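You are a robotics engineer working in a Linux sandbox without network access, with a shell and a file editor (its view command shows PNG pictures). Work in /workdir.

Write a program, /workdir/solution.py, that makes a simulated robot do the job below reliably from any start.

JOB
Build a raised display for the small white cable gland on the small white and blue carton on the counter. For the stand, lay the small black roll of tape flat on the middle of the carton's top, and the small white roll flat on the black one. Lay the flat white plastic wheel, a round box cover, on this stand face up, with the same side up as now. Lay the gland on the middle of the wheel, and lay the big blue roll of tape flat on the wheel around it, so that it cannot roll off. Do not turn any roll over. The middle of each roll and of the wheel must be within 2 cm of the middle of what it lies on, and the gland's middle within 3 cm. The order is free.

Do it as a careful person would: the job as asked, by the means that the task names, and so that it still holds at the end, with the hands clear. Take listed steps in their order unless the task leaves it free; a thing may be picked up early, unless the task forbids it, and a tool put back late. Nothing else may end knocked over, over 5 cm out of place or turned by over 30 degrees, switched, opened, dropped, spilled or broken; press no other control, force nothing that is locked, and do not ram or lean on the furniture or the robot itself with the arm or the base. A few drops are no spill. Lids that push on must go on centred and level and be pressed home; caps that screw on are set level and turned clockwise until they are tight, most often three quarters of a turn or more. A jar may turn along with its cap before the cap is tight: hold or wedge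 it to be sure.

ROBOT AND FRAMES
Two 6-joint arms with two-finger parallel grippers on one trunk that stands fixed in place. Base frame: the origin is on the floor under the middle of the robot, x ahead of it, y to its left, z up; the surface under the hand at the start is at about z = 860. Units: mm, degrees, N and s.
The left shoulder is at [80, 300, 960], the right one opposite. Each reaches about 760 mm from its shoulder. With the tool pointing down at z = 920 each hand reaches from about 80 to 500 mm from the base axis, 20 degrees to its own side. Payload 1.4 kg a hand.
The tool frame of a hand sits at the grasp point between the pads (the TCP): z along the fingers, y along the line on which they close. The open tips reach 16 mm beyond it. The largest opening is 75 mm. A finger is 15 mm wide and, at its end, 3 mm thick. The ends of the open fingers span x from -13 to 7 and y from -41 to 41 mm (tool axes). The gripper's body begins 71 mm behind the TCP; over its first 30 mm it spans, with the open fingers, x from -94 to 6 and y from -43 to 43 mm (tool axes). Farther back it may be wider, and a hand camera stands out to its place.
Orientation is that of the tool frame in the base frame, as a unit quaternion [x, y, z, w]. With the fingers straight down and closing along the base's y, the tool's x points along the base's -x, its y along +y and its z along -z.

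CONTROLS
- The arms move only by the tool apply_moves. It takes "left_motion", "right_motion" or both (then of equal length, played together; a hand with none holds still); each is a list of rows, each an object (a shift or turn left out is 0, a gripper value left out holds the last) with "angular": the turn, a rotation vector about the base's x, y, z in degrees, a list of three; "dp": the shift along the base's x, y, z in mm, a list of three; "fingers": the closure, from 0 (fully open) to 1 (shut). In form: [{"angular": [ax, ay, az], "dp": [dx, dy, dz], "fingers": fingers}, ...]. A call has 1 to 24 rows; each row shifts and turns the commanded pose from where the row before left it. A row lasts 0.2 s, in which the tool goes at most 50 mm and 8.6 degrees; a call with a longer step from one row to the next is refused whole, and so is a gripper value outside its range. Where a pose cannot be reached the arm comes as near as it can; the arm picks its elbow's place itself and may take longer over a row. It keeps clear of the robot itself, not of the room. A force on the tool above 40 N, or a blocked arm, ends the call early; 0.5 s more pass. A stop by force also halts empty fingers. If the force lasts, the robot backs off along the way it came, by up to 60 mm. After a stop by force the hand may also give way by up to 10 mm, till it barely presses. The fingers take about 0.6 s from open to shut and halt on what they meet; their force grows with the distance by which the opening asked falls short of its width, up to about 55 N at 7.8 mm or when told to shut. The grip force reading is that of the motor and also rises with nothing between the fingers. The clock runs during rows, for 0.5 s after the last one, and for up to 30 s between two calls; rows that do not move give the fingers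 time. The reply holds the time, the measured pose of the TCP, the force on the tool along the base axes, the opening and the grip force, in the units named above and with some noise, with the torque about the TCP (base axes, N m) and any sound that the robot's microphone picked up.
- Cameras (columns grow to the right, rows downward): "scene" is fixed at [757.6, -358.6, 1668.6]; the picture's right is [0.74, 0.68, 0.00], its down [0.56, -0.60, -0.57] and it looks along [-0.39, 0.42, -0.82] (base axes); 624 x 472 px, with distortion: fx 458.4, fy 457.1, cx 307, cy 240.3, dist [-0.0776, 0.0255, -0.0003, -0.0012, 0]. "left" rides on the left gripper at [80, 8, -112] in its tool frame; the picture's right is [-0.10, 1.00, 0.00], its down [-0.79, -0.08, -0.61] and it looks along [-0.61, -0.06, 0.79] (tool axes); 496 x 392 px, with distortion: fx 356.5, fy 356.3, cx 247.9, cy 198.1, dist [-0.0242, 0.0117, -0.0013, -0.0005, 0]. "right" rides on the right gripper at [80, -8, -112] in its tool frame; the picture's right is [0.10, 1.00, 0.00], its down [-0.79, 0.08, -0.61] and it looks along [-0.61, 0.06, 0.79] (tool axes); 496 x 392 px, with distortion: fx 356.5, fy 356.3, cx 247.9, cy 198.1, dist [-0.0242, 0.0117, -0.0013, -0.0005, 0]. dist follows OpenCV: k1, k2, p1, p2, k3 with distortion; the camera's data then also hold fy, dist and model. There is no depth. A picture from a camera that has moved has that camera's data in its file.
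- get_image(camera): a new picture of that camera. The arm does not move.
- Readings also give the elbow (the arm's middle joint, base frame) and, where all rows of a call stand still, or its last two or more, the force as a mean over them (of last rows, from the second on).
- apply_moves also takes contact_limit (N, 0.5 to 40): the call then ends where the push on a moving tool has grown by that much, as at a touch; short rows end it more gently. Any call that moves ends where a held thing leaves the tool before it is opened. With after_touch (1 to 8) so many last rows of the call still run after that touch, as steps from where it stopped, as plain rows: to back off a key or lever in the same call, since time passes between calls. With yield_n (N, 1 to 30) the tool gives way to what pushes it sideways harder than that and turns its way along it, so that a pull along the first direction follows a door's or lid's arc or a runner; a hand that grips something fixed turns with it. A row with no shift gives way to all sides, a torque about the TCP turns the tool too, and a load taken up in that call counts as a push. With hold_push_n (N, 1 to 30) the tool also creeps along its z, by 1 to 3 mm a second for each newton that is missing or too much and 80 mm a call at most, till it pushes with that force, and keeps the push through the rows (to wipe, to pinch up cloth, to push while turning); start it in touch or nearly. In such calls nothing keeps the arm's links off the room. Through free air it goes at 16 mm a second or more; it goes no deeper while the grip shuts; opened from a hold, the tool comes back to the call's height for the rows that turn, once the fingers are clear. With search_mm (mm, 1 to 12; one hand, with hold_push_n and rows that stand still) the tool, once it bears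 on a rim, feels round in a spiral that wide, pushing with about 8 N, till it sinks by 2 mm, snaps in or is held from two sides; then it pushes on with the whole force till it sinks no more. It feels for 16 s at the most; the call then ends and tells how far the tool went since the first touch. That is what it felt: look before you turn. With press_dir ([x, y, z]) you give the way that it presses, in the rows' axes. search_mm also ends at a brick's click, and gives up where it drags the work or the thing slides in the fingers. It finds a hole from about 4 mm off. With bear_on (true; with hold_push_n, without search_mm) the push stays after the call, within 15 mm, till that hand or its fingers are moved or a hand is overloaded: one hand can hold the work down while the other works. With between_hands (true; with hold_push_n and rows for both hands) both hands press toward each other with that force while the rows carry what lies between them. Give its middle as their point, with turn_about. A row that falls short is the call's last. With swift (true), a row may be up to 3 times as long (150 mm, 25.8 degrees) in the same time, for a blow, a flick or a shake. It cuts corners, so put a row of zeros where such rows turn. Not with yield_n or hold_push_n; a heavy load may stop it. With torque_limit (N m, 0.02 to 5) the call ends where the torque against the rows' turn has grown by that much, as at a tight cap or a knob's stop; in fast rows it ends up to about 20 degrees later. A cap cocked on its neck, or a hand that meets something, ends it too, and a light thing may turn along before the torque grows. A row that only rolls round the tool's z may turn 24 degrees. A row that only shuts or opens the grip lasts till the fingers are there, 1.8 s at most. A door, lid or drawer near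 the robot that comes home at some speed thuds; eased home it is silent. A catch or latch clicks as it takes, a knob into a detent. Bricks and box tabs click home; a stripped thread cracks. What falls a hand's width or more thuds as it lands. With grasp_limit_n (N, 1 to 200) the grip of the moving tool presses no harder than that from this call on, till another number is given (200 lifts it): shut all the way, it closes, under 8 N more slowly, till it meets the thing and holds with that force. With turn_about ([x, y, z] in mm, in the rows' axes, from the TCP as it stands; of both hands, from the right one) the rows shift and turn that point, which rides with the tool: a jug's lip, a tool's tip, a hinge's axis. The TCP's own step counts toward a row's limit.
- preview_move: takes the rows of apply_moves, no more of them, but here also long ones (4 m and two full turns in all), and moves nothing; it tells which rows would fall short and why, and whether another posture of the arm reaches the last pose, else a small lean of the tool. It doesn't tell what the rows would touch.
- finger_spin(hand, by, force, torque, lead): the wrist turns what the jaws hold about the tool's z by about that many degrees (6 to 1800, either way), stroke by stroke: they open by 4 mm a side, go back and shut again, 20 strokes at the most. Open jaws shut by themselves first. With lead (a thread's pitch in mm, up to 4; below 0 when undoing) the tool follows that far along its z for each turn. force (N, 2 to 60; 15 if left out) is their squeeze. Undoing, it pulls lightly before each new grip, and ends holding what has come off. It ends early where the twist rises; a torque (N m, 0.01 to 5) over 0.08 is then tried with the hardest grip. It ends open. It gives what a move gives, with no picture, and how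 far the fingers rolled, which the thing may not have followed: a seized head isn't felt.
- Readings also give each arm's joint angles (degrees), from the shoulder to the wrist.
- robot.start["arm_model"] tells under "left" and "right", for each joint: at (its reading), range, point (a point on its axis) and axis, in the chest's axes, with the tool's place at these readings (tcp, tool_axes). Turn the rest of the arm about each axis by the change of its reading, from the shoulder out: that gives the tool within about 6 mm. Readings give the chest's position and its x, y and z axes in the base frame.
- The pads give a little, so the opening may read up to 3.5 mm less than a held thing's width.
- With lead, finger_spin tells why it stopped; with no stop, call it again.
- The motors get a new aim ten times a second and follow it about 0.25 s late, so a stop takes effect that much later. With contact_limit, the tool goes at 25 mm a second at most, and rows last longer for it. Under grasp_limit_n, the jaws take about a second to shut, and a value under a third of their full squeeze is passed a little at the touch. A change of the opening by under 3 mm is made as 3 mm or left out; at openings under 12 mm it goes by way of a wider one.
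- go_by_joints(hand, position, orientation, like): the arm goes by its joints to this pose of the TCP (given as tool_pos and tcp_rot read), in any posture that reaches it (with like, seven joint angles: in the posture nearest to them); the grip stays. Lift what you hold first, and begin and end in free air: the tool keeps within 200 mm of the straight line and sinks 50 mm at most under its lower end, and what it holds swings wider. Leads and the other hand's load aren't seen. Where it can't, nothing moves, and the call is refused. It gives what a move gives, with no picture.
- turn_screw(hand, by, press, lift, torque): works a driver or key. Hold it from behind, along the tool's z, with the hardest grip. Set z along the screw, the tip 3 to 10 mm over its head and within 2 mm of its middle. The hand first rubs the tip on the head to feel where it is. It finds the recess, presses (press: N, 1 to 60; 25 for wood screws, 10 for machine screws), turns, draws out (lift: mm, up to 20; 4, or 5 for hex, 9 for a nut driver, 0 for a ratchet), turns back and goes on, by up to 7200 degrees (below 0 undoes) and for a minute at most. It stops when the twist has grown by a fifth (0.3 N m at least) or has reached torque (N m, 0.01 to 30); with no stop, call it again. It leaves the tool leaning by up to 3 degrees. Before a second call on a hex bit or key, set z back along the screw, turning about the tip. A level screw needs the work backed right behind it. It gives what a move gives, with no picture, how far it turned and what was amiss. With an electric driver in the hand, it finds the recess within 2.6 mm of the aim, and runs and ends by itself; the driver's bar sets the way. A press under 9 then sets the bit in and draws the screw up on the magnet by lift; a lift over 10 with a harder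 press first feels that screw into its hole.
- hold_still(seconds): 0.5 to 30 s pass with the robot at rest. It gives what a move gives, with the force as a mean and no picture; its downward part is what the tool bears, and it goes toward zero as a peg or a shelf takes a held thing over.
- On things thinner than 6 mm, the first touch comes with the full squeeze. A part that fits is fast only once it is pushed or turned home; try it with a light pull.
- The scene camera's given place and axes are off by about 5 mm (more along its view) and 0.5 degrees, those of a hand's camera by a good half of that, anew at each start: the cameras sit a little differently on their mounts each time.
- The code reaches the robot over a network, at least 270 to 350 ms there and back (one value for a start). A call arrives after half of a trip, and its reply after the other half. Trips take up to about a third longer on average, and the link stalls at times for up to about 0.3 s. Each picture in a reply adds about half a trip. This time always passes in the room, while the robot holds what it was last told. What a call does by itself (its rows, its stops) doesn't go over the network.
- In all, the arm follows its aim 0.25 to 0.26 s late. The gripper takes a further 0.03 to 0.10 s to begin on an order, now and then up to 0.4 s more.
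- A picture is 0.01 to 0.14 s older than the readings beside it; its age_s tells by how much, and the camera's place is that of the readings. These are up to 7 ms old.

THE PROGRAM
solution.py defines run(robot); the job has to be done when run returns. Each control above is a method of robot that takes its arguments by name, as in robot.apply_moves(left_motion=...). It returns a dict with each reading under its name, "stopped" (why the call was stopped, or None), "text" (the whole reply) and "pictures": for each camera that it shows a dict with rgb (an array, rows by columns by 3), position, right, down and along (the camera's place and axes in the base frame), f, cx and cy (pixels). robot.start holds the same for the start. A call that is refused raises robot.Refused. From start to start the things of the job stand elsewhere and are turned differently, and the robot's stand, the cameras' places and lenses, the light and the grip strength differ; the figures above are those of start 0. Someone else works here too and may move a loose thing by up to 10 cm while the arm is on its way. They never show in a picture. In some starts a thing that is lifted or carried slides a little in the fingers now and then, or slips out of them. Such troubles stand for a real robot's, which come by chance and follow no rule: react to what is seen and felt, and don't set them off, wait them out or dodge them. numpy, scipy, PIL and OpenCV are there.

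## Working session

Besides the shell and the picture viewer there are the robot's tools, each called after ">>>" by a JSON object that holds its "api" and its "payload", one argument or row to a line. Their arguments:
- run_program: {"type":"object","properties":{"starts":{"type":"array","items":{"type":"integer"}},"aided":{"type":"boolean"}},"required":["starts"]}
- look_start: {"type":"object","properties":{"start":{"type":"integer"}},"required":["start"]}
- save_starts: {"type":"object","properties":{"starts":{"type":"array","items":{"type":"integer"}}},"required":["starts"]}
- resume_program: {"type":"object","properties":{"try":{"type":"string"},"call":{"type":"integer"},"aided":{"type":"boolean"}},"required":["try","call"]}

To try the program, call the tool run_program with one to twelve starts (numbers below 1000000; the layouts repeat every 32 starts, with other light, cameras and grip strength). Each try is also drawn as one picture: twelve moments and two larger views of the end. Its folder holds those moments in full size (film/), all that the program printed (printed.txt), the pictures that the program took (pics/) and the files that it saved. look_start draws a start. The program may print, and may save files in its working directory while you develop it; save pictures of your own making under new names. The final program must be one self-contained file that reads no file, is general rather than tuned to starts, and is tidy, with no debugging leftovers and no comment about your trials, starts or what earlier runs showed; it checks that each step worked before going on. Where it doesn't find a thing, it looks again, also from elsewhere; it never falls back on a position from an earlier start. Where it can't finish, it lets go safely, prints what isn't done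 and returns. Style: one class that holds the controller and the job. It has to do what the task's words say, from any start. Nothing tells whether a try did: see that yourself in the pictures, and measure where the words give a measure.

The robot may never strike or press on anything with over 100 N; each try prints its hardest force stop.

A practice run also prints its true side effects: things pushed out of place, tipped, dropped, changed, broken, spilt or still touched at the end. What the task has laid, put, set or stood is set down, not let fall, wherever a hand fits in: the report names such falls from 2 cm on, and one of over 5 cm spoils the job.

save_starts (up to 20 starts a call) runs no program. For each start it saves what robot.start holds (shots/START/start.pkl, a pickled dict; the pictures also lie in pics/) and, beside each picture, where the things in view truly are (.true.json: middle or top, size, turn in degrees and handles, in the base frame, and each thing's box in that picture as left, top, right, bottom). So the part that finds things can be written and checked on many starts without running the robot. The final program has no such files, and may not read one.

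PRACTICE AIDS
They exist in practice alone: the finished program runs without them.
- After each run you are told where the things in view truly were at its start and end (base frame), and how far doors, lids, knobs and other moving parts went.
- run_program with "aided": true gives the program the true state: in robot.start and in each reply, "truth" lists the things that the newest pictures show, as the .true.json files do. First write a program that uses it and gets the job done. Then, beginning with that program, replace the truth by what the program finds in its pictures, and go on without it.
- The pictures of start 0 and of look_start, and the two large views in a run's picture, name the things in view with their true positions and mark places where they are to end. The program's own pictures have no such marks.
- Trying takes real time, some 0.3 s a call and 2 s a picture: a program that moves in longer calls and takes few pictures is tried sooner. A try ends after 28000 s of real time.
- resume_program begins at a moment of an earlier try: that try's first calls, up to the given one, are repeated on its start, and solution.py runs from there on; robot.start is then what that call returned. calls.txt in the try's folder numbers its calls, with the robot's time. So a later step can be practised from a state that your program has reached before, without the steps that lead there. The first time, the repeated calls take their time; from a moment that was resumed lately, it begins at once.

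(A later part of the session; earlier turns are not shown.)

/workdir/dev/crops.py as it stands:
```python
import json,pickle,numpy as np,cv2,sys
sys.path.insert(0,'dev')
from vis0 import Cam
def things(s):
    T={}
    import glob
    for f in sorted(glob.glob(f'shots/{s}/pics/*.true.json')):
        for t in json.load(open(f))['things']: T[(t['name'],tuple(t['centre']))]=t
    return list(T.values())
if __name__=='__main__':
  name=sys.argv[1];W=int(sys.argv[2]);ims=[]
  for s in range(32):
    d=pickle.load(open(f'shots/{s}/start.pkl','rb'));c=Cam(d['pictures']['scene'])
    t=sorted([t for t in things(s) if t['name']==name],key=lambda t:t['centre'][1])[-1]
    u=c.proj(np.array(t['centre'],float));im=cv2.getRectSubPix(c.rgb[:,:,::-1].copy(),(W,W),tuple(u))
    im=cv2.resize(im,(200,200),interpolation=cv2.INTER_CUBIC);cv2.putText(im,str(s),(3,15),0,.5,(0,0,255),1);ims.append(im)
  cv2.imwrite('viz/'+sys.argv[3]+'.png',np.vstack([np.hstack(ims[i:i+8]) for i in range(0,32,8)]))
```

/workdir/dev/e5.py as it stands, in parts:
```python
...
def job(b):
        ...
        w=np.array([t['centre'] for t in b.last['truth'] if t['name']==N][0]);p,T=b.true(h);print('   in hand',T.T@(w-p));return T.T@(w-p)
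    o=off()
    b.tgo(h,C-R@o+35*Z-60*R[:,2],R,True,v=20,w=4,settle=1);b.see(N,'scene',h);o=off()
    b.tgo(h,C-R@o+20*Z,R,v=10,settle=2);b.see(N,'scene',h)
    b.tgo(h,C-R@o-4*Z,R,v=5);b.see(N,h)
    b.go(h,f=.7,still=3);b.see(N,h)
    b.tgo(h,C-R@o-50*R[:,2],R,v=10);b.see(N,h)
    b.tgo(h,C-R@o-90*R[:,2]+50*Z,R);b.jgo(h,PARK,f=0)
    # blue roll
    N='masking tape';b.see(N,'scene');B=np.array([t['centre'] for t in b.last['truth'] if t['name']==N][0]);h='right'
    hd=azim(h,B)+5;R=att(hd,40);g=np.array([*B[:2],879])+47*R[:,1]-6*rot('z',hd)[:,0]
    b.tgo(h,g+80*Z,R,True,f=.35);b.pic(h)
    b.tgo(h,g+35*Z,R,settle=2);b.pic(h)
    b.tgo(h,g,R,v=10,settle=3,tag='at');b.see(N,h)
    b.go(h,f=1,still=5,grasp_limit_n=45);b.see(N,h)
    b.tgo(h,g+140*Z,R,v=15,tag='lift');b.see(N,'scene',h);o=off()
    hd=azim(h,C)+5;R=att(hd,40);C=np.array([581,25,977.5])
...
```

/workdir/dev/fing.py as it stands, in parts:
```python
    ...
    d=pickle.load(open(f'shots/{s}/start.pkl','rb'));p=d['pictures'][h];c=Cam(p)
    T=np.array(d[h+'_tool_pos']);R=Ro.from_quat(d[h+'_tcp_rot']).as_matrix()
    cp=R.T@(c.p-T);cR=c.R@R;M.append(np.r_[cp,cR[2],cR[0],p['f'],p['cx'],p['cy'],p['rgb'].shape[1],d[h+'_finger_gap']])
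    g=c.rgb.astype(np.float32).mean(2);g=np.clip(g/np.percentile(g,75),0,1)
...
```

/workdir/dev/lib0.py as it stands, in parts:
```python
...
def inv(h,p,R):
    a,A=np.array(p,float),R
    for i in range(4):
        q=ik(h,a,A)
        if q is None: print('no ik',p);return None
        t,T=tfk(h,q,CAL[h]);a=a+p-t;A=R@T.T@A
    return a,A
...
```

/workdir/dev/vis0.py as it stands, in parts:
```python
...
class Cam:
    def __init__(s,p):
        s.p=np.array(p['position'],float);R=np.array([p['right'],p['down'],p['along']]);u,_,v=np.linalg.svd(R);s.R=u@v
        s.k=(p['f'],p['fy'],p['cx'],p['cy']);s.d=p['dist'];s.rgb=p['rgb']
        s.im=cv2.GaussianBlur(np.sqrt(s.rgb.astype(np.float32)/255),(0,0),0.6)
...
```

View /workdir/viz/a.png

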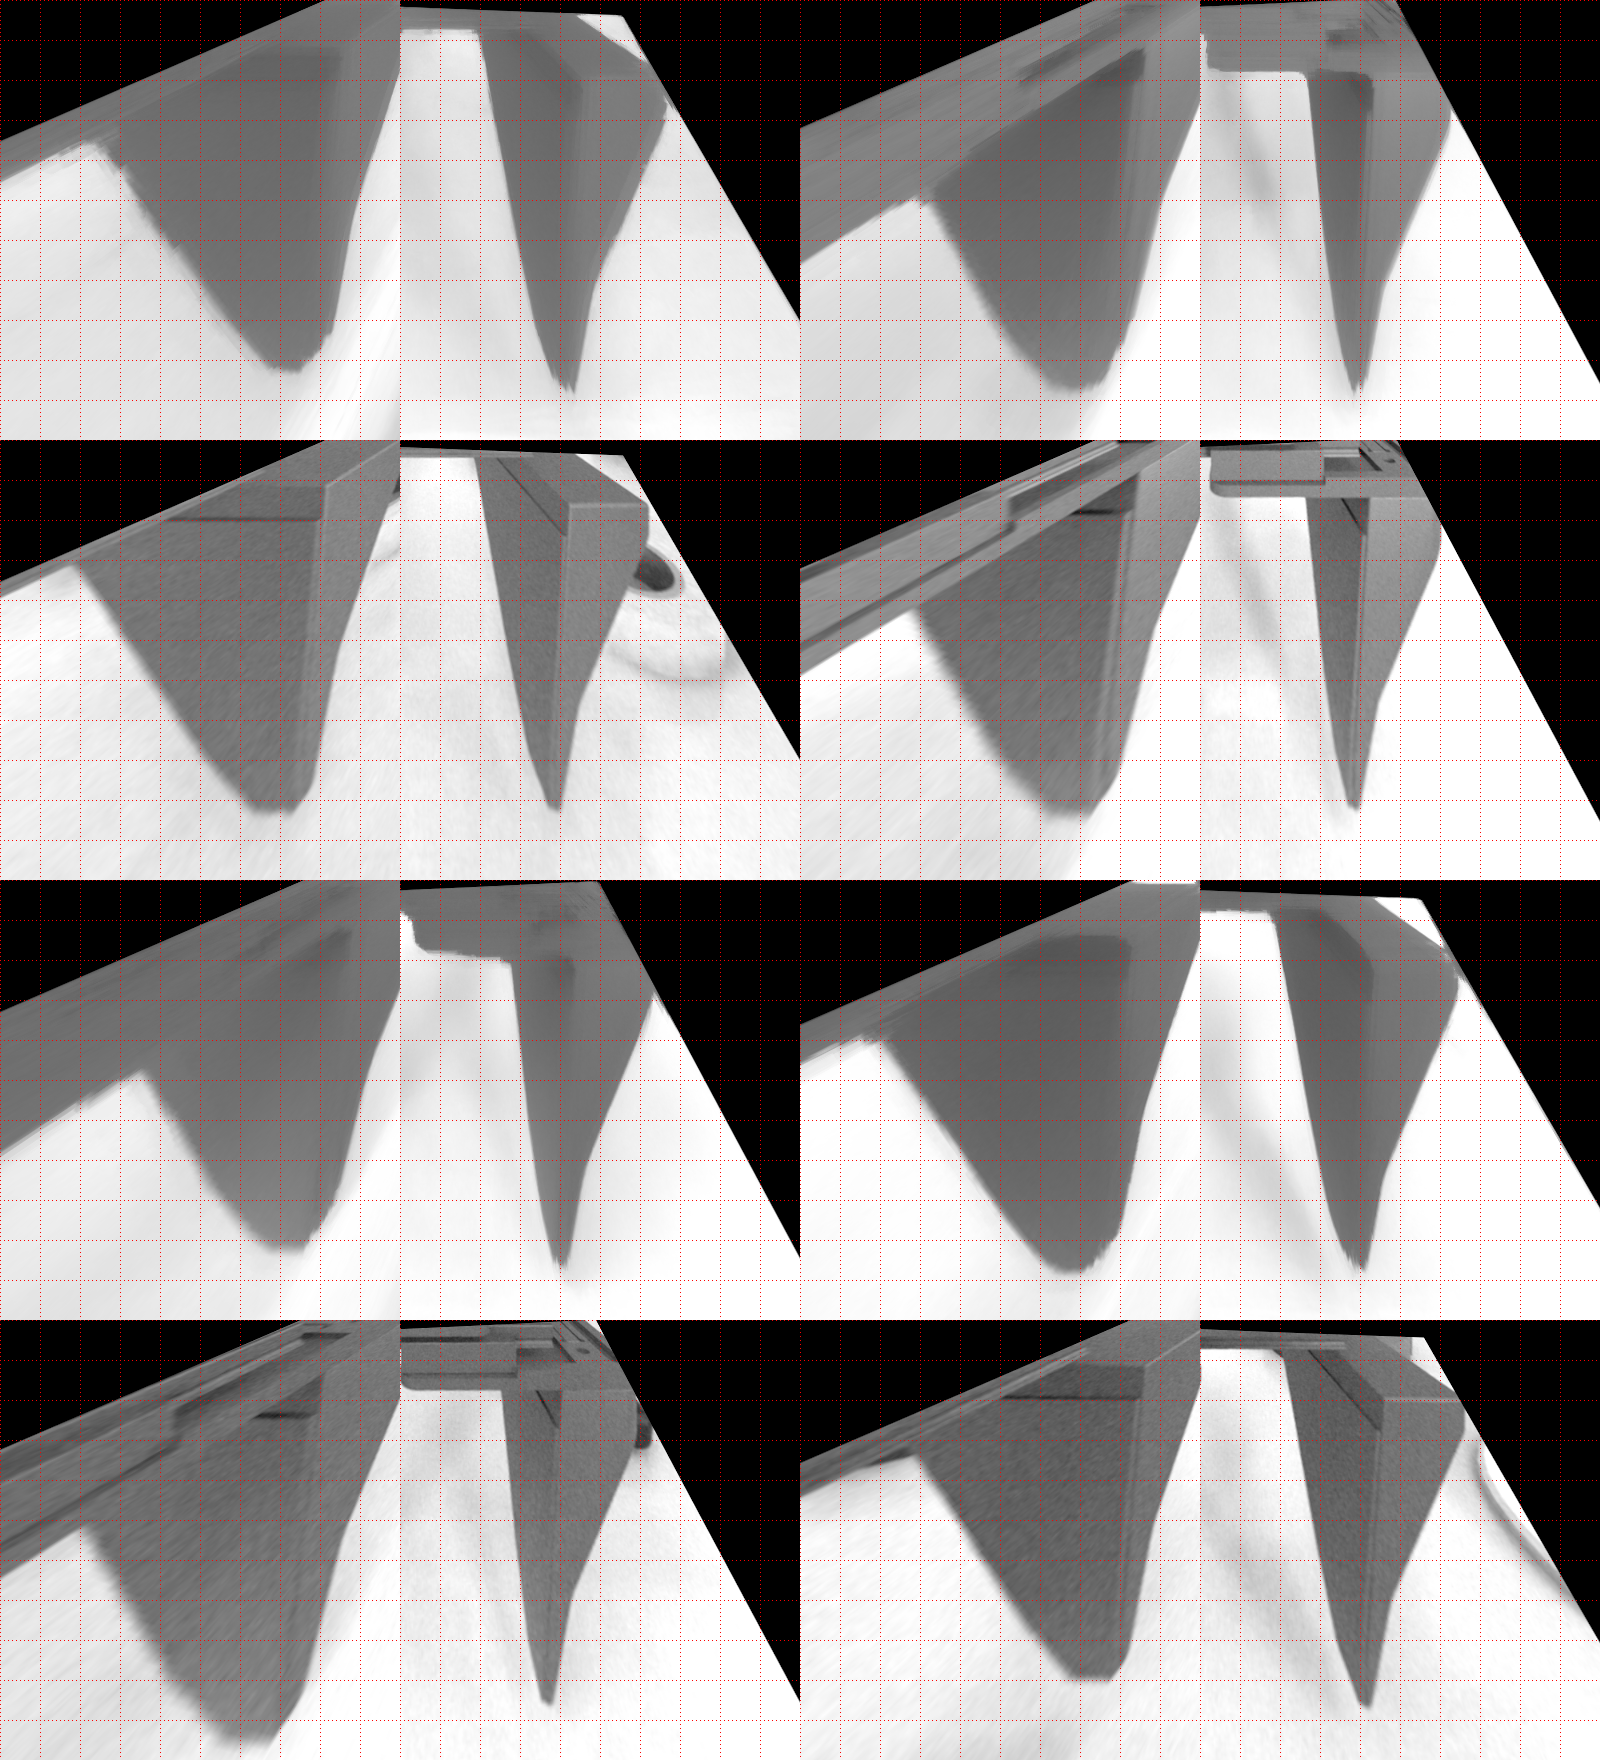

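```bash
cd /workdir; cat > dev/a_geo.py <<'E'
"""Builds a raised display on the carton: black roll, white roll, wheel, blue roll and cable gland.

The things are found by fitting their known shapes to the edges in the pictures. One Kalman filter holds their
poses together with the errors of the cameras and of the arms, so every picture also calibrates the robot.
Units are mm, degrees and N; poses are 4 x 4 matrices in the base frame.
"""
from itertools import product
from types import SimpleNamespace as Record

import cv2
import numpy as np
from numpy.linalg import inv, norm
from scipy.spatial.transform import Rotation

COUNTER = 860.0
UP = np.array([0.0, 0.0, 1.0])
SIDE = {'left': 1, 'right': -1}

CARTON, BLACK, WHITE, WHEEL = 'carton', 'black roll', 'white roll', 'wheel'
BLUE, GLAND, EDGE = 'blue roll', 'gland', "counter's edge"
BASE_OF = {BLACK: CARTON, WHITE: BLACK, WHEEL: WHITE, BLUE: WHEEL, GLAND: WHEEL}
SEARCH_ORDER = (EDGE, BLUE, BLACK, CARTON, WHITE, WHEEL, GLAND)
SHAPE = {
    CARTON: Record(radius=65.0, half=30.0, colour='pale', box=np.array([55.0, 35.0, 30.0]), band=19.0),
    BLACK: Record(radius=31.0, half=9.5, colour='dark', bore=17.0, core=20.0),
    WHITE: Record(radius=31.0, half=9.5, colour='pale', bore=17.0, core=20.0),
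    WHEEL: Record(radius=58.0, half=3.5, colour='pale', bore=0.0, core=0.0),
    BLUE: Record(radius=56.0, half=12.5, colour='blue', bore=38.0, core=41.0),
    GLAND: Record(radius=30.0, half=9.0, colour='pale', bore=3.5),
    EDGE: Record(radius=0.0, half=0.0, colour='pale'),
}
# The gland's cylinders along its own x: radius, from, to.
GLAND_PARTS = ((8.0, -30.0, -16.0), (8.0, -13.0, 15.0), (9.6, 15.0, 30.0))
# Straight stretches of a finger's outline in the tool frame, with y counted from the pad.
FINGER_LINES = (((-42, 0, -35), (-14, 0, 2)), ((6, 7.5, -8), (4, 2.8, 13)), ((7, 8.5, -12), (8, 21, -42)))

JOINT_LOW = np.array([-140, -80, 24, -86, 8, -114])
JOINT_HIGH = np.array([160, 110, 168, 86, 172, 114])
UPPER_ARM, FOREARM, WRIST, ELBOW_BEND = 264.0, 252.25, 74.0, 13.76
WRIST_TO_TCP = np.array([44.0, 0.0, 166.3])

# Spread of each arm's errors: joint zeros, tool shift, sag, base shift, link lengths, base tilt, camera mount
# and the play that changes as the arm moves.
PLAY = np.array([1.2, 1.2, 1.2, 0.25, 0.25, 0.25])
ARM_SPREAD = np.r_[[2.0] * 6, [3.0] * 3, 0.1, 0.15, 0.5, 6.0, 4.0, 3.0, 2.0, 2.0, 0.5, 0.5, [3.0] * 3, [0.3] * 3, PLAY]
SCENE_SPREAD = np.array([7.0, 7.0, 9.0, 0.6, 0.6, 0.6])

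# The plan view of the counter in which things are searched.
CELL = 2.0
PLAN_X, PLAN_Y = np.meshgrid(np.arange(230.0, 900.0, CELL), np.arange(-560.0, 560.0, CELL))


def turn(x=0.0, y=0.0, z=0.0):
    return cv2.Rodrigues(np.radians([x, y, z]))[0]


def frame(position, axes=np.eye(3)):
    pose = np.eye(4)
    pose[:3, :3], pose[:3, 3] = axes, position
    return pose


def nudge(pose, step):
    """Shifts a pose by step[:3] and turns it about its own origin by step[3:]."""
    return frame(pose[:3, 3] + step[:3], turn(*step[3:]) @ pose[:3, :3])


def shifted(pose, shift):
    return frame(pose[:3, 3] + shift, pose[:3, :3])


def apart(pose, origin):
    """The step that nudges origin into pose."""
    twist = cv2.Rodrigues(pose[:3, :3] @ origin[:3, :3].T)[0].ravel()
    return np.r_[pose[:3, 3] - origin[:3, 3], np.degrees(twist)]


def carry(pose, points):
    return points @ pose[:3, :3].T + pose[:3, 3]


def bearing(vector):
    return np.degrees(np.arctan2(vector[1], vector[0]))


def towards(heading):
    return turn(z=heading)[:, 0]


def attitude(heading, pitch, roll=0.0):
    """Tool axes for fingers that point along heading and pitch degrees below the level."""
    return turn(z=heading) @ turn(y=90.0 + pitch) @ turn(z=roll)


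def shoulder(arm):
    return np.array([60.0, 300.0 * SIDE[arm], 960.0])


def links(arm, joints):
    """The shoulder, the elbow, the wrist's two joints and the tool pose at these joint angles."""
    swing = turn(z=-SIDE[arm] * joints[0])
    root = shoulder(arm) + 20.0 * swing[:, 0]
    elbow = root + UPPER_ARM * swing @ turn(y=joints[1])[:, 2]
    knuckle = elbow + FOREARM * swing @ turn(y=joints[1] + joints[2] - ELBOW_BEND)[:, 2]
    axes = swing @ turn(y=joints[1] + joints[2] + joints[3])
    wrist = knuckle + WRIST * axes[:, 2]
    axes = axes @ turn(x=-SIDE[arm] * (joints[4] - 90.0)) @ turn(z=-SIDE[arm] * joints[5])
    return root, elbow, knuckle, wrist, frame(wrist + axes @ WRIST_TO_TCP, axes)


def joints_for(arm, pose):
    """Joint angles for a tool pose; the elbow is straight where the pose is too far."""
    wrist = pose[:3, 3] - pose[:3, :3] @ WRIST_TO_TCP - shoulder(arm)
    swing = bearing(wrist)
    axes = turn(z=-swing) @ pose[:3, :3]
    dip = (np.degrees(np.arctan2(axes[0, 2], axes[2, 2])) + 45.0) % 360.0 - 45.0
    yaw, roll = -np.degrees(np.arcsin(np.clip(axes[1, 2], -1, 1))), np.degrees(np.arctan2(axes[1, 0], axes[1, 1]))
    out = norm(wrist[:2]) - 20.0 - WRIST * np.sin(np.radians(dip))
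    high = wrist[2] - WRIST * np.cos(np.radians(dip))
    bend = np.arccos(np.clip((out ** 2 + high ** 2 - UPPER_ARM ** 2 - FOREARM ** 2) / (2 * UPPER_ARM * FOREARM), -1, 1))
    lean = np.degrees(np.arctan2(out, high) - np.arctan2(FOREARM * np.sin(bend), UPPER_ARM + FOREARM * np.cos(bend)))
    elbow = np.degrees(bend) + ELBOW_BEND
    return np.array([-SIDE[arm] * swing, lean, elbow, dip - lean - elbow, 90.0 - SIDE[arm] * yaw, -SIDE[arm] * roll])


def joint_room(joints):
    return min((joints - JOINT_LOW).min(), (JOINT_HIGH - joints).min())


def true_pose(arm, reading, error):
    """Where the tool really is when it is read at this pose, given the arm's errors."""
    joints = joints_for(arm, reading)
    *points, tool = links(arm, joints)
    root, elbow, knuckle = (norm((point - shoulder(arm))[:2]) / 100.0 for point in points[:3])
    hand = norm((carry(tool, np.array([-40.0, 0.0, -100.0])) - shoulder(arm))[:2]) / 100.0
    forearm_load = 0.5 * (knuckle - elbow)
    load = np.array([1.4 * (hand - root) + 2.0 * (elbow - root) + forearm_load,
                     1.4 * (hand - elbow) + forearm_load, 0.8 * (hand - knuckle)])
    root, elbow, knuckle, _, pose = links(arm, joints + error[:6] + np.r_[0.0, error[9:12] * load, 0.0, 0.0])
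    pose = shifted(pose, pose[:3, :3] @ error[6:9] + error[12:15] + reading[:3, 3] - tool[:3, 3]
                   + error[15] * (elbow - root) / UPPER_ARM + error[16] * (knuckle - elbow) / FOREARM)
    tilt = turn(error[17], error[18])
    return nudge(frame(shoulder(arm) - tilt @ shoulder(arm), tilt) @ pose, error[25:31])


def distance(points, solids):
    """Signed distance from each point to the nearest solid; a solid is (kind, inverse pose, size)."""
    nearest = np.full(points.shape[:-1], 1e3)
    for kind, into, size in solids:
        x, y, z = np.moveaxis(carry(into, points), -1, 0)
        if kind == 'box':
            beyond = [abs(x) - size[0], abs(y) - size[1], abs(z) - size[2]]
        elif kind == 'tube':
            radial = np.hypot(x, y)
            beyond = [np.maximum(radial - size[0], size[1] - radial if size[1] else -1e3), abs(z) - size[2]]
        else:
            out = abs(y) - size / 2
            beyond = [np.maximum(-out, out - np.maximum(5.5 - 0.2 * z, 3.5 - 0.42 * z)),
                      np.maximum(x - 8.0, 0.8 * (0.75 * z - 16.0 - x)), abs(z + 27.5) - 43.5]
        beyond = np.array(beyond)
        nearest = np.minimum(nearest, norm(np.maximum(beyond, 0), axis=0) + np.minimum(beyond.max(0), 0))
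    return nearest


def solid_of(name, pose):
    shape = SHAPE[name]
    if name == CARTON:
        return 'box', inv(pose), shape.box
    if name == EDGE:
        return 'box', inv(pose @ frame([400.0, 0.0, -400.0])), (400.0, 2000.0, 400.0)
    if name == GLAND:
        return 'tube', inv(pose @ frame([0, 0, 0], turn(y=90.0))), (shape.half, 0.0, shape.radius)
    return 'tube', inv(pose), (shape.radius, shape.bore, shape.half)


def rod(start, end, radius):
    axis = (end - start) / norm(end - start)
    axes = turn(z=bearing(axis)) @ turn(y=np.degrees(np.arccos(axis[2])))
    return 'tube', inv(frame((start + end) / 2, axes)), (radius, 0.0, norm(end - start) / 2 + radius / 2)


def circle(radius, height, count):
    angle = np.arange(count) * 2 * np.pi / count
    return np.c_[radius * np.cos(angle), radius * np.sin(angle), np.full(count, height)]


def line_curve(start, end, spacing, weight=1.0):
    start, end = np.array(start, float), np.array(end, float)
    count = int(np.clip(norm(end - start) / spacing, 2, 60))
    return np.linspace(start, end, count + 2)[1:-1], np.tile((end - start) / norm(end - start), (count, 1)), weight


def rim_curve(radius, height, eye, spacing, part='all', weight=1.0):
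    """A circle round z, or the part of it whose outside faces the eye ('near') or doesn't ('far')."""
    points = circle(radius, height, int(np.clip(2 * np.pi * radius / spacing, 12, 120)))
    near = points[:, :2] @ eye[:2] > radius ** 2
    points = points[{'all': near | ~near, 'near': near, 'far': ~near}[part]]
    return points, np.cross(UP, points) / radius, weight


def flank_curves(radius, low, high, eye, spacing):
    """The two lines on which a cylinder round z turns away from the eye."""
    if norm(eye[:2]) < 1.05 * radius:
        return []
    spread = np.degrees(np.arccos(radius / norm(eye[:2])))
    feet = [radius * towards(bearing(eye) + side * spread) for side in (-1, 1)]
    sparse = spacing * norm(eye) / norm(eye[:2])
    return [line_curve(foot + low * UP, foot + high * UP, sparse) for foot in feet if high - low > 2 * sparse]


def outline(name, eye, spacing):
    """The curves (points, tangents, weight) that a thing shows to an eye, and points on its plain faces."""
    shape = SHAPE[name]
    if name == EDGE:
        return [line_curve([0, y, -2], [0, y + 200, -2], spacing) for y in range(-400, 400, 200)], \
            np.linspace([15.0, -400.0, 0.0], [15.0, 400.0, 0.0], 60)
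    if name == CARTON:
        curves = []
        for axis, first, second in product(range(3), (-1, 1), (-1, 1)):
            side = np.roll([0, first, second], axis)
            if (side * eye > shape.box).any():
                middle, along = side * shape.box, np.eye(3)[axis] * shape.box
                curves.append(line_curve(middle - along, middle + along, spacing, 0.3 if side[2] < 0 else 1.0))
        if abs(eye[1]) > shape.box[1]:
            y = np.sign(eye[1]) * shape.box[1]
            curves.append(line_curve([-shape.box[0], y, shape.band], [shape.box[0], y, shape.band], spacing))
        return curves, np.array([[x, y, 30.0] for x, y in product(range(-48, 49, 12), (-28, -20, 20, 28))])
    if name == GLAND:
        lying = turn(y=90.0)
        eye = eye @ lying
        curves = [curve for part in GLAND_PARTS for curve in flank_curves(*part, eye, spacing)]
        for radius, end in ((GLAND_PARTS[0][0], -shape.radius), (GLAND_PARTS[-1][0], shape.radius)):
            faced = eye[2] / end > 1
            curves.append(rim_curve(radius, end, eye, spacing, 'far' if faced else 'near'))
            if faced and abs(eye[2]) > 0.7 * norm(eye):
                curves.append(rim_curve(shape.bore if end < 0 else radius - 2.0, end, eye, spacing))
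        faces = np.linspace([0.0, 0.0, -24.0], [0.0, 0.0, 24.0], 12) + shape.half * towards(bearing(eye))
        return [(points @ lying.T, along @ lying.T, weight) for points, along, weight in curves], faces @ lying.T
    curves = flank_curves(shape.radius, -shape.half, shape.half, eye, spacing)
    faces = [rim_curve(shape.radius, 0.0, eye, 10.0, 'near')[0]] if shape.bore else [np.zeros((0, 3))]
    for end in (-shape.half, shape.half):
        curves.append(rim_curve(shape.radius, end, eye, spacing, 'near', 0.5))
        if eye[2] / end > 1:
            curves.append(rim_curve(shape.radius, end, eye, spacing, 'far'))
            if shape.bore and abs(eye[2] - end) > 0.12 * norm(eye):
                curves += [rim_curve(radius, end, eye, spacing, weight=0.5) for radius in (shape.bore, shape.core)]
            faces += [circle(shape.core + part * (shape.radius - shape.core), end, 16) for part in (0.35, 0.7)]
    return curves, np.vstack(faces)


def project(view, points):
    """Pixels of points that are given in the camera's frame."""
    depth = np.maximum(points[..., 2], 1.0)
    x, y = np.clip(points[..., 0] / depth, -1.5, 1.5), np.clip(points[..., 1] / depth, -1.5, 1.5)
    k1, k2, p1, p2, k3 = view.dist
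    r2 = x * x + y * y
    gain = 1 + r2 * (k1 + r2 * (k2 + r2 * k3))
    return np.stack([x * gain + 2 * p1 * x * y + p2 * (r2 + 2 * x * x),
                     y * gain + 2 * p2 * x * y + p1 * (r2 + 2 * y * y)], -1) * view.focal + view.centre


def inside(view, pixels):
    return ((pixels > 2) & (pixels < view.size - 3)).all(-1)


def sample(image, pixels, method=cv2.INTER_LINEAR):
    grid = pixels.reshape(len(pixels), -1, 2).astype(np.float32)
    return cv2.remap(image, grid, None, method).reshape(pixels.shape[:-1] + image.shape[2:])


def edge_tensor(channels, valid):
    """Per pixel: the edge energy in units of the noise, and its parts along the doubled angle of the edge's normal."""
    dx, dy = (cv2.Sobel(channels, -1, *order) for order in ((1, 0), (0, 1)))
    noise = np.median((dx * dx + dy * dy)[valid], axis=0) + 1e-6
    xx, xy, yy = ((part / noise).sum(-1) for part in (dx * dx, dx * dy, dy * dy))
    return np.dstack([xx + yy, xx - yy, 2 * xy]).astype(np.float32)


def edge_field(tensor, knee=20.0):
    """The edges' direction with their strength saturated at one."""
    return tensor[..., 1:] / (tensor[..., :1] + knee)


def doubled(normals):
    return np.stack([normals[..., 0] ** 2 - normals[..., 1] ** 2, 2 * normals[..., 0] * normals[..., 1]], -1)


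def make_view(camera, picture):
    rgb = cv2.GaussianBlur(picture['rgb'].astype(np.float32), (0, 0), 0.7) + 4.0
    light = rgb.mean(-1)
    tint = np.log(rgb[..., 2] / np.sqrt(rgb[..., 0] * rgb[..., 1]))
    lit = light > np.percentile(light, 55)
    usual = np.percentile(light, 75)
    tint = cv2.GaussianBlur(tint - np.median(tint[lit]), (0, 0), 0.6)
    channels = np.dstack([np.sqrt(light), tint * np.minimum(light / usual, 1.0)]).astype(np.float32)
    blue, dark = tint > 0.45, light < 0.48 * usual
    colours = {'blue': blue, 'dark': dark & ~blue, 'pale': (light > 0.36 * usual) & (abs(tint) < 0.3)}
    tensor = edge_tensor(channels, lit)
    axes = Rotation.from_matrix(np.transpose([picture['right'], picture['down'], picture['along']])).as_matrix()
    return Record(camera=camera, given=frame(picture['position'], axes), size=np.array(light.shape[::-1]),
                  focal=np.array([picture['f'], picture.get('fy', picture['f'])]), dist=picture.get('dist', [0] * 5),
                  centre=np.array([picture['cx'], picture['cy']]), channels=channels, tensor=tensor,
                  field=edge_field(tensor), colours={name: mask.astype(np.float32) for name, mask in colours.items()})


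def curve_pixels(view, model, pose):
    """The model's pixels, the normals there and how a nudge of the pose moves the pixels."""
    points = carry(pose, model.points)
    pixels = project(view, points)
    by_shift = np.stack([project(view, points + 0.1 * axis) - pixels for axis in np.eye(3)], -1) / 0.1
    by_turn = np.radians(np.cross((points - pose[:3, 3])[:, None], by_shift))
    along = np.einsum('nij,nj->ni', by_shift, model.tangents @ pose[:3, :3].T)
    normals = along[:, ::-1] * [-1, 1] / (norm(along, axis=1, keepdims=True) + 1e-9)
    return pixels, normals, np.concatenate([by_shift, by_turn], -1)


def nearest_edges(view, pixels, normals, span):
    """For each pixel the way along its normal to a near and strong edge, and how clear that edge is."""
    ways = np.arange(-span - 0.5, span + 0.6, 0.5)
    tensor = sample(view.tensor, pixels[:, None] + ways[:, None] * normals[:, None], cv2.INTER_CUBIC)
    aligned = (tensor[..., 1:] * doubled(normals)[:, None]).sum(-1)
    strength = np.sqrt(np.maximum(tensor[..., 0] + aligned, 0))
    clear = np.clip(aligned / (abs(tensor[..., 0]) + 12.0), 0, 1)[:, 1:-1]
    before, at, after = strength[:, :-2], strength[:, 1:-1], strength[:, 2:]
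    clear = clear * ((at > before) & (at >= after))
    best = np.arange(len(pixels)), (clear * at ** 0.3 * np.exp(-0.5 * (ways[1:-1] / span) ** 2)).argmax(1)
    bend = np.minimum(before[best] - 2 * at[best] + after[best], -1e-6)
    return ways[1:-1][best[1]] + np.clip(0.25 * (before[best] - after[best]) / bend, -0.5, 0.5), clear[best]


def likely_steps(view, model, pose, cover):
    """Tries a grid of steps within the pose's uncertainty; gives the best few and the grid's pitch in pixels."""
    pixels, normals, motion = curve_pixels(view, model, pose)
    root = np.linalg.cholesky(cover)
    _, sizes, modes = np.linalg.svd(np.einsum('ni,nij->nj', normals, motion) @ root, full_matrices=False)
    sizes = sizes / np.sqrt(len(pixels))
    pitch = 1.2
    while np.prod(2 * np.floor(3.3 * sizes / pitch) + 1) > 12000:
        pitch *= 1.1
    axes = [np.arange(-(3.3 * size // pitch), 3.3 * size // pitch + 1) * pitch / max(size, 1e-6) for size in sizes]
    grid = np.stack(np.meshgrid(*axes), -1).reshape(-1, 6)
    grid = grid[norm(grid, axis=1) < 3.8]
    steps = grid @ modes @ root.T
    some = slice(None, None, len(pixels) // 100 + 1)
    field = cv2.GaussianBlur(view.field, (0, 0), 0.6 * pitch)
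    found = sample(field, pixels[some] + np.einsum('nij,kj->kni', motion[some], steps, optimize=True))
    scores = (found * doubled(normals[some])).sum(-1) @ model.weights[some] * np.exp(-0.01 * (grid ** 2).sum(1))
    best = []
    while len(best) < 4 and np.isfinite(scores.max()):
        best.append(scores.argmax())
        scores[norm((grid - grid[best[-1]]) * sizes, axis=1) < 2.1 * pitch] = -np.inf
    return steps[best], pitch


def align(view, model, pose, step, mean, cover, spans):
    """Refines the step that lays the model on the picture's edges; gives it, its information and the edges' support."""
    blur = np.hypot(0.35, 0.25 * view.focal[0] / max(norm(pose[:3, 3]), 80.0))
    members = np.eye(model.curves.max() + 1)[model.curves]
    prior = np.diag(np.r_[np.zeros(6), np.full(members.shape[1], blur ** -2)])
    prior[:6, :6] = inv(cover)
    for span in spans:
        pixels, normals, motion = curve_pixels(view, model, nudge(pose, step))
        ways, clear = nearest_edges(view, pixels, normals, span + blur)
        rows = np.c_[np.einsum('ni,nij->nj', normals, motion), members]
        change, spread = np.zeros(len(prior)), max(0.35 * span, blur, 0.7)
        for _ in range(4):
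            trust = clear * model.weights / (spread ** 2 * (1 + ((ways - rows @ change) / (1.5 * spread)) ** 2) ** 2)
            information = rows.T @ (rows * trust[:, None])
            change = np.linalg.solve(information + prior, rows.T @ (trust * ways) + prior[:, :6] @ (mean - step))
        step = step + change[:6]
    agree = clear * np.exp(-((ways - rows[:, :6] @ change[:6]) / (1.0 + 1.5 * blur)) ** 2)
    coupling = information[:6, 6:]
    information = information[:6, :6] - coupling @ np.linalg.solve((information + prior)[6:, 6:], coupling.T)
    return step, information, agree @ model.weights / model.weights.sum()

E
cat > dev/b_see.py <<'E'

class DisplayBuilder:
    def __init__(self, robot):
        self.robot = robot
        self.reading, self.gap, self.command = {}, {}, {}
        self.slot = {'scene': np.arange(6)}
        for name, size in [(arm, len(ARM_SPREAD)) for arm in SIDE] + [(name, 6) for name in SEARCH_ORDER]:
            self.slot[name] = sum(map(len, self.slot.values())) + np.arange(size)
        spread = np.r_[SCENE_SPREAD, ARM_SPREAD, ARM_SPREAD, np.ones(6 * len(SEARCH_ORDER))]
        self.state, self.cover = np.zeros(len(spread)), np.diag(spread ** 2)
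        self.things, self.obstacles, self.mounted = {}, [], set()
        self.take_readings(robot.start)
        self.command = dict(self.reading)

    # ---------------------------------------------------------------- what is believed

    def take_readings(self, reply):
        for arm in SIDE:
            pose = frame(reply[arm + '_tool_pos'], Rotation.from_quat(reply[arm + '_tcp_rot']).as_matrix())
            moved = norm(apart(pose, self.reading.get(arm, pose)) * [1, 1, 1, 3, 3, 3])
            self.reading[arm], self.gap[arm] = pose, reply[arm + '_finger_gap']
            if moved > 1.0:
                play, kept = self.slot[arm][-6:], 0.97 * np.exp(-moved / 250.0)
                self.state[play] *= kept
                self.cover[play] *= kept
                self.cover[:, play] *= kept
                self.cover[play, play] += (1 - kept ** 2) * PLAY ** 2

    def hand(self, arm, state=None):
        return true_pose(arm, self.reading[arm], (self.state if state is None else state)[self.slot[arm]])

    def camera(self, view, state=None):
        error = (self.state if state is None else state)[self.slot[view.camera]]
        if view.camera == 'scene':
            return view.given @ nudge(np.eye(4), error)
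        return self.hand(view.camera, state) @ nudge(inv(self.reading[view.camera]) @ view.given, error[19:25])

    def pose(self, name, state=None):
        """The pose of a thing, or that of a hand where an arm is named."""
        if name in SIDE:
            return self.hand(name, state)
        thing = self.things[name]
        pose = nudge(thing.pose, (self.state if state is None else state)[self.slot[name]])
        return self.hand(thing.holder, state) @ pose if thing.holder else pose

    def middle(self, name):
        return self.pose(name)[:3, 3]

    def top(self, name):
        return self.middle(name)[2] + SHAPE[name].half

    def believe(self, name, pose, spread, holder=None):
        """Starts afresh on a thing's pose, which is given in the holder's tool frame if it is held."""
        slot = self.slot[name]
        self.things[name] = Record(pose=pose, holder=holder, sure=True)
        self.state[slot], self.cover[slot], self.cover[:, slot] = 0.0, 0.0, 0.0
        self.cover[slot, slot] = np.square(spread)

    def believe_lying(self, name, middle, heading, floor, spread):
        pose = frame([middle[0], middle[1], floor + SHAPE[name].half], turn(z=heading))
        spin = {CARTON: spread, GLAND: 2.5 * spread, EDGE: 1.0}.get(name, 0.01)
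        self.believe(name, pose, [spread, 0.01 if name == EDGE else spread, 0.3, 0.1, 0.1, spin])

    def solids(self, *but):
        return [solid_of(name, self.pose(name)) for name in self.things if name not in but]

    def screens(self, view, name):
        """All that can stand between a camera and a thing."""
        solids = self.solids(name, EDGE)
        for arm in SIDE:
            tool = self.hand(arm)
            solids += [('fingers', inv(tool), self.gap[arm]), ('box', inv(tool @ frame([-44, 0, -86])), (52, 62, 24))]
            if arm != view.camera:
                chain = [*links(arm, joints_for(arm, tool))[:4], carry(tool, np.array([-44.0, 0.0, -110.0]))]
                solids += [rod(start, end, 42.0) for start, end in zip(chain, chain[1:])]
                solids.append(rod(chain[-1], carry(tool, np.array([85.0, 8.0 * SIDE[arm], -115.0])), 12.0))
        return solids

    # ---------------------------------------------------------------- seeing

    def visible(self, view, name, points):
        camera = self.camera(view)
        seen = inside(view, project(view, carry(inv(camera), points)))
        if name not in SIDE and seen.any():
            rays = camera[:3, 3] - points[seen]
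            lengths = norm(rays, axis=1)[:, None]
            ways = np.minimum(np.geomspace(3.0, 700.0, 56), lengths - 30.0)
            along = points[seen][:, None] + (ways / lengths)[..., None] * rays[:, None]
            seen[seen] = (distance(along, self.screens(view, name)) > np.minimum(0.04 * ways - 1.0, 4.0)).all(1)
        return seen

    def model(self, view, name):
        """The edge and face points of a thing that this view should show, or None if they are too few."""
        pose = self.pose(name)
        eye = carry(inv(pose), self.camera(view)[:3, 3])
        spacing = 2.5 * norm(eye) / view.focal[0]
        if name in SIDE:
            ends = [(np.array(line) + [0, self.gap[name] / 2, 0]) * [1, side, 1]
                    for line in FINGER_LINES for side in (-1, 1)]
            curves, faces = [line_curve(*line, spacing) for line in ends], np.zeros((0, 3))
        else:
            curves, faces = outline(name, eye, spacing)
        points, tangents = (np.vstack([curve[part] for curve in curves]) for part in (0, 1))
        index = np.repeat(np.arange(len(curves)), [len(curve[0]) for curve in curves])
        weights = np.array([curve[2] for curve in curves])[index]
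        seen, plain = np.split(self.visible(view, name, carry(pose, np.vstack([points, faces]))), [len(points)])
        share = weights[seen].sum() / weights.sum()
        if seen.sum() < 14 or share < 0.2:
            return None
        return Record(points=points[seen], tangents=tangents[seen], weights=weights[seen], curves=index[seen],
                      faces=faces[plain], share=share)

    def relative(self, view, name):
        """A thing's pose in the camera's frame and how it changes with the state."""
        def seen(state):
            return inv(self.camera(view, state)) @ self.pose(name, state)

        pose, slope = seen(self.state), np.zeros((6, len(self.state)))
        for part in {view.camera, name, name in self.things and self.things[name].holder or name}:
            for index in self.slot[part]:
                state = self.state.copy()
                state[index] += 0.1
                slope[:, index] = apart(seen(state), pose) / 0.1
        return pose, slope

    def fit(self, view, name):
        """Fits a thing to a view near its believed pose; gives the score and the updated belief, or None if hidden."""
        start, step, spans = self.state, None, (2.0, 1.5, 1.5)
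        try:
            for _ in range(2):
                model = self.model(view, name)
                if model is None:
                    return None
                pose, slope = self.relative(view, name)
                jitter = np.hypot(0.3, 0.3 * norm(pose[:3, 3]) / view.focal[0])
                cover = slope @ self.cover @ slope.T + np.diag([jitter ** 2] * 3 + [0.1 ** 2] * 3)
                mean = slope @ (start - self.state)
                steps, pitch = likely_steps(view, model, pose, cover) if step is None else ([np.zeros(6)], 1.0)
                tries = [align(view, model, pose, step, mean, cover, (2 * pitch, 1.3 * pitch, *spans)) for step in steps]
                surprises = [(step - mean) @ np.linalg.solve(cover, step - mean) for step, _, _ in tries]
                best = np.argmax([found[2] - 0.004 * surprise for found, surprise in zip(tries, surprises)])
                step, information, support = tries[best]
                gain = self.cover @ slope.T
                self.state = start + gain @ np.linalg.solve(cover, step - mean)
            colour = 1.0
            if len(model.faces) > 3:
                pixels = project(view, carry(nudge(pose, step), model.faces))
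                colour = min(1.0, 1.25 * sample(view.colours[SHAPE[name].colour], pixels).mean())
            shrink = gain @ np.linalg.solve(np.eye(6) + information @ cover, information) @ gain.T
            score = support * colour - 0.01 * max(surprises[best] - 20.0, 0.0)
            return Record(score=score, share=model.share, state=self.state, cover=self.cover - (shrink + shrink.T) / 2)
        finally:
            self.state = start

    def plan_view(self, view, image, height):
        """An image as seen from above on the level plane at this height, and the cells that it covers."""
        points = np.dstack([PLAN_X, PLAN_Y, np.full(PLAN_X.shape, height)])
        pixels = project(view, carry(inv(self.camera(view)), points))
        covered = cv2.erode(inside(view, pixels).astype(np.uint8), np.ones((3, 3))) > 0
        return sample(image, pixels), covered

    def candidates(self, view, name, floor):
        """Places and headings at which the thing's outline from above matches the view best."""
        shape = SHAPE[name]
        height = floor + shape.half * (1 if name == GLAND else 2)
        channels, covered = self.plan_view(view, view.channels, height)
        if covered.sum() < 500:
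            return []
        field = edge_field(edge_tensor(channels, covered)) * covered[..., None]
        field = cv2.GaussianBlur(field, (0, 0), 0.7)
        colour = self.plan_view(view, view.colours[shape.colour], height)[0]
        curves, faces = outline(name, np.array([0.1, 0.0, 3000.0]), 3.0)
        points, tangents = (np.vstack([curve[part] for curve in curves]) for part in (0, 1))
        reach = int(abs(points[:, :2]).max() * 1.25 / CELL) + 2

        def spread_over(image, places, values):
            kernel = np.zeros((2 * reach + 1, 2 * reach + 1), np.float32)
            cells = np.round(places[:, :2] / CELL).astype(int) + reach
            np.add.at(kernel, (cells[:, 1], cells[:, 0]), values / len(places))
            return cv2.filter2D(image, -1, kernel, borderType=cv2.BORDER_CONSTANT)

        headings = {CARTON: range(0, 180, 5), GLAND: range(0, 180, 10), EDGE: np.arange(-6, 6.1, 0.75)}.get(name, [0])
        scores = []
        for heading in headings:
            axes = turn(z=heading).T
            normals = -doubled(tangents @ axes)
            edges = sum(spread_over(field[..., part], points @ axes, normals[:, part]) for part in (0, 1))
            scores.append(edges * spread_over(colour, faces @ axes, 1.0) ** 2)
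        best, score = np.argmax(scores, axis=0), np.max(scores, axis=0)
        if name == EDGE:
            score *= (abs(PLAN_Y) < CELL) & (PLAN_X > 260) & (PLAN_X < 560)
        else:
            cells = np.dstack([PLAN_X, PLAN_Y, np.full(PLAN_X.shape, floor + 1.0)])[::4, ::4]
            free = distance(cells, self.solids(name, EDGE)) > 0.5 if floor == COUNTER else cells[..., 0] > 0
            free &= distance(cells - [0, 0, 4.0], [solid_of(other, self.pose(other)) for other in self.things
                                                    if other != name and abs(self.top(other) - floor) < 2]) < 18
            score *= cv2.resize(free.astype(np.uint8), score.shape[::-1], interpolation=cv2.INTER_NEAREST)
        found = []
        while len(found) < (6 if name == GLAND else 3) and score.max() > max([0.06] + [0.55 * f[0] for f in found]):
            cell = np.unravel_index(score.argmax(), score.shape)
            found.append((score[cell], (PLAN_X[cell], PLAN_Y[cell]), headings[best[cell]]))
            score[np.hypot(PLAN_X - PLAN_X[cell], PLAN_Y - PLAN_Y[cell]) < 14] = 0
        return [(place, heading + flip) for _, place, heading in found for flip in ((0, 180) if name == GLAND else (0,))]
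E
cat > dev/t1.py <<'E'
import sys,pickle,time;sys.path.insert(0,'dev')
exec(open('dev/a_geo.py').read()+open('dev/b_see.py').read())
from crops import things
np.set_printoptions(precision=1,suppress=True,linewidth=190)
def truth(T):
    o={}
    ins=sorted([t for t in T if t['name']=='insulating tape'],key=lambda t:t['centre'][1])
    if len(ins)==2: o[BLACK],o[WHITE]=ins
    for t in T:
        n={'network plug box':CARTON,'masking tape':BLUE,'white junction box cover':WHEEL,'cable gland':GLAND}.get(t['name'])
        if n: o[n]=t
    o={k:np.array(v['centre'],float) for k,v in o.items()}
    o[GLAND][0]-=8;o[EDGE]=np.array([o[WHEEL][0]-80,0,860]);return o
for s in map(int,sys.argv[1:]):
    d=pickle.load(open(f'shots/{s}/start.pkl','rb'));b=DisplayBuilder(Record(start=d));tr=truth(things(s));t0=time.time()
    v=make_view('scene',d['pictures']['scene']);out=[]
    for n in SEARCH_ORDER:
        res=[];st,cv=b.state.copy(),b.cover.copy()
        for i,(pl,hd) in enumerate(b.candidates(v,n,COUNTER)):
            b.believe_lying(n,pl,hd,COUNTER,3.);f=b.fit(v,n)
            if f: res.append((f.score,norm((np.array(pl)-tr[n][:2]))<28,i,f,b.things[n]))
        good=[r for r in res if r[1]];bad=[r for r in res if not r[1]]
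        g=max(good,key=lambda r:r[0]) if good else None
        out.append(f"{n[:5]} {g[0] if g else 0:.2f}/{max([r[0] for r in bad]+[0]):.2f}"+('!' if not g or any(r[0]>g[0] for r in bad) else ' '))
        if g: b.things[n]=g[4];b.state,b.cover=g[3].state,g[3].cover
        else: b.things.pop(n,None)
    print(s,' '.join(out),'%.1fs'%(time.time()-t0),flush=True)
E
python dev/t1.py $(seq 0 15) > /tmp/o1 2>&1 & python dev/t1.py $(seq 16 31) > /tmp/o2 2>&1; wait; cat /tmp/o1 /tmp/o2
```

```text
0 count 0.95/0.00  blue  0.86/0.00  black 0.84/0.00  carto 0.80/0.00  white 0.67/0.85! wheel 0.79/0.95! gland 0.00/0.56! 3.2s
1 count 0.89/0.00  blue  0.84/0.00  black 0.79/0.00  carto 0.81/0.00  white 0.75/0.44  wheel 0.68/0.93! gland 0.63/0.54  2.9s
2 count 0.97/0.00  blue  0.85/0.00  black 0.88/0.00  carto 0.76/0.44  white 0.00/0.38! wheel 0.83/0.83  gland 0.70/0.59  2.9s
3 count 0.99/0.00  blue  0.86/0.00  black 0.85/0.00  carto 0.87/0.84  white 0.00/0.46! wheel 0.90/0.92! gland 0.69/0.62  2.8s
4 count 0.98/0.26  blue  0.83/0.00  black 0.83/0.00  carto 0.84/0.00  white 0.79/0.52  wheel 0.70/0.96! gland 0.62/0.54  3.0s
5 count 0.93/0.22  blue  0.86/0.00  black 0.81/0.00  carto 0.85/0.00  white 0.77/0.43  wheel 0.00/0.86! gland 0.59/0.54  3.0s
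6 count 0.99/0.00  blue  0.85/0.00  black 0.86/0.00  carto 0.84/0.00  white 0.00/0.53! wheel 0.77/0.96! gland 0.67/0.57  3.0s
7 count 0.89/0.00  blue  0.86/0.00  black 0.91/0.00  carto 0.87/0.36  white 0.71/0.00  wheel 0.78/0.98! gland 0.76/0.34  2.9s
8 count 0.89/0.00  blue  0.83/0.00  black 0.85/0.00  carto 0.81/0.49  white 0.76/0.00  wheel 0.82/0.77  gland 0.72/0.48  2.9s
9 count 0.91/0.74  blue  0.84/0.00  black 0.81/0.00  carto 0.92/0.65  white 0.78/0.51  wheel 0.89/0.93! gland 0.66/0.51  2.9s
10 count 0.96/0.00  blue  0.87/0.00  black 0.89/0.00  carto 0.88/0.62  white 0.75/0.00  wheel 0.87/0.90! gland 0.77/0.52  2.8s
11 count 0.96/0.00  blue  0.85/0.00  black 0.86/0.00  carto 0.79/0.30  white 0.00/0.64! wheel 0.76/0.96! gland 0.57/0.50  2.9s
12 count 0.77/0.41  blue  0.88/0.00  black 0.84/0.00  carto 0.81/0.00  white 0.73/0.00  wheel 0.83/0.96! gland 0.68/0.50  2.7s
13 count 0.99/0.18  blue  0.80/0.00  black 0.85/0.00  carto 0.80/0.00  white 0.68/0.40  wheel 0.81/0.94! gland 0.70/0.52  2.8s
14 count 0.88/0.16  blue  0.85/0.00  black 0.81/0.00  carto 0.77/0.77  white 0.67/0.49  wheel 0.82/0.94! gland 0.51/0.56! 3.0s
15 count 0.98/0.20  blue  0.85/0.00  black 0.87/0.00  carto 0.85/0.43  white 0.77/0.43  wheel 0.82/0.95! gland 0.58/0.52  3.0s
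16 count 0.90/0.00  blue  0.84/0.00  black 0.82/0.28  carto 0.89/0.36  white 0.75/0.83! wheel 0.88/0.96! gland 0.57/0.61! 3.1s
17 count 0.98/0.00  blue  0.85/0.00  black 0.85/0.00  carto 0.83/0.58  white 0.00/0.44! wheel 0.87/0.95! gland 0.60/0.55  2.8s
18 count 0.95/0.23  blue  0.87/0.00  black 0.86/0.00  carto 0.86/0.38  white 0.73/0.48  wheel 0.86/0.97! gland 0.54/0.52  2.9s
19 count 0.92/0.00  blue  0.45/0.00  black 0.87/0.00  carto 0.90/0.42  white 0.66/0.00  wheel 0.81/0.90! gland 0.79/0.31  2.9s
20 count 0.91/0.61  blue  0.84/0.00  black 0.78/0.00  carto 0.86/0.42  white 0.72/0.50  wheel 0.00/0.97! gland 0.61/0.44  2.9s
21 count 0.93/0.83  blue  0.84/0.00  black 0.81/0.00  carto 0.85/0.50  white 0.77/0.52  wheel 0.86/0.93! gland 0.52/0.48  3.0s
22 count 0.98/0.24  blue  0.85/0.00  black 0.82/0.00  carto 0.86/0.60  white 0.75/0.40  wheel 0.00/0.93! gland 0.55/0.54  3.1s
23 count 0.93/0.22  blue  0.84/0.00  black 0.84/0.00  carto 0.81/0.24  white 0.77/0.87! wheel 0.80/0.96! gland 0.00/0.59! 3.0s
24 count 0.59/0.43  blue  0.63/0.00  black 0.75/0.00  carto 0.89/0.00  white 0.75/0.45  wheel 0.00/0.75! gland 0.57/0.69! 3.0s
25 count 0.98/0.00  blue  0.86/0.00  black 0.87/0.00  carto 0.81/0.00  white 0.66/0.42  wheel 0.84/0.96! gland 0.55/0.53  2.7s
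26 count 0.90/0.00  blue  0.83/0.00  black 0.84/0.00  carto 0.89/0.50  white 0.80/0.43  wheel 0.79/0.92! gland 0.65/0.59  2.8s
27 count 0.91/0.60  blue  0.00/0.82! black 0.00/0.79! carto 0.00/0.84! white 0.68/0.24  wheel 0.72/0.61  gland 0.83/0.49  2.8s
28 count 0.95/0.00  blue  0.85/0.00  black 0.80/0.00  carto 0.87/0.32  white 0.75/0.86! wheel 0.76/0.92! gland 0.67/0.45  2.7s
29 count 0.81/0.26  blue  0.64/0.00  black 0.91/0.00  carto 0.85/0.58  white 0.68/0.00  wheel 0.87/0.81  gland 0.76/0.52  2.8s
30 count 0.00/0.18! blue  0.00/0.00! black 0.00/0.00! carto 0.00/0.00! white 0.00/0.00! wheel 0.00/0.00! gland 0.00/0.00! 2.5s
31 count 0.85/0.57  blue  0.82/0.00  black 0.83/0.00  carto 0.85/0.00  white 0.00/0.50! wheel 0.63/0.90! gland 0.73/0.60  3.0s
```

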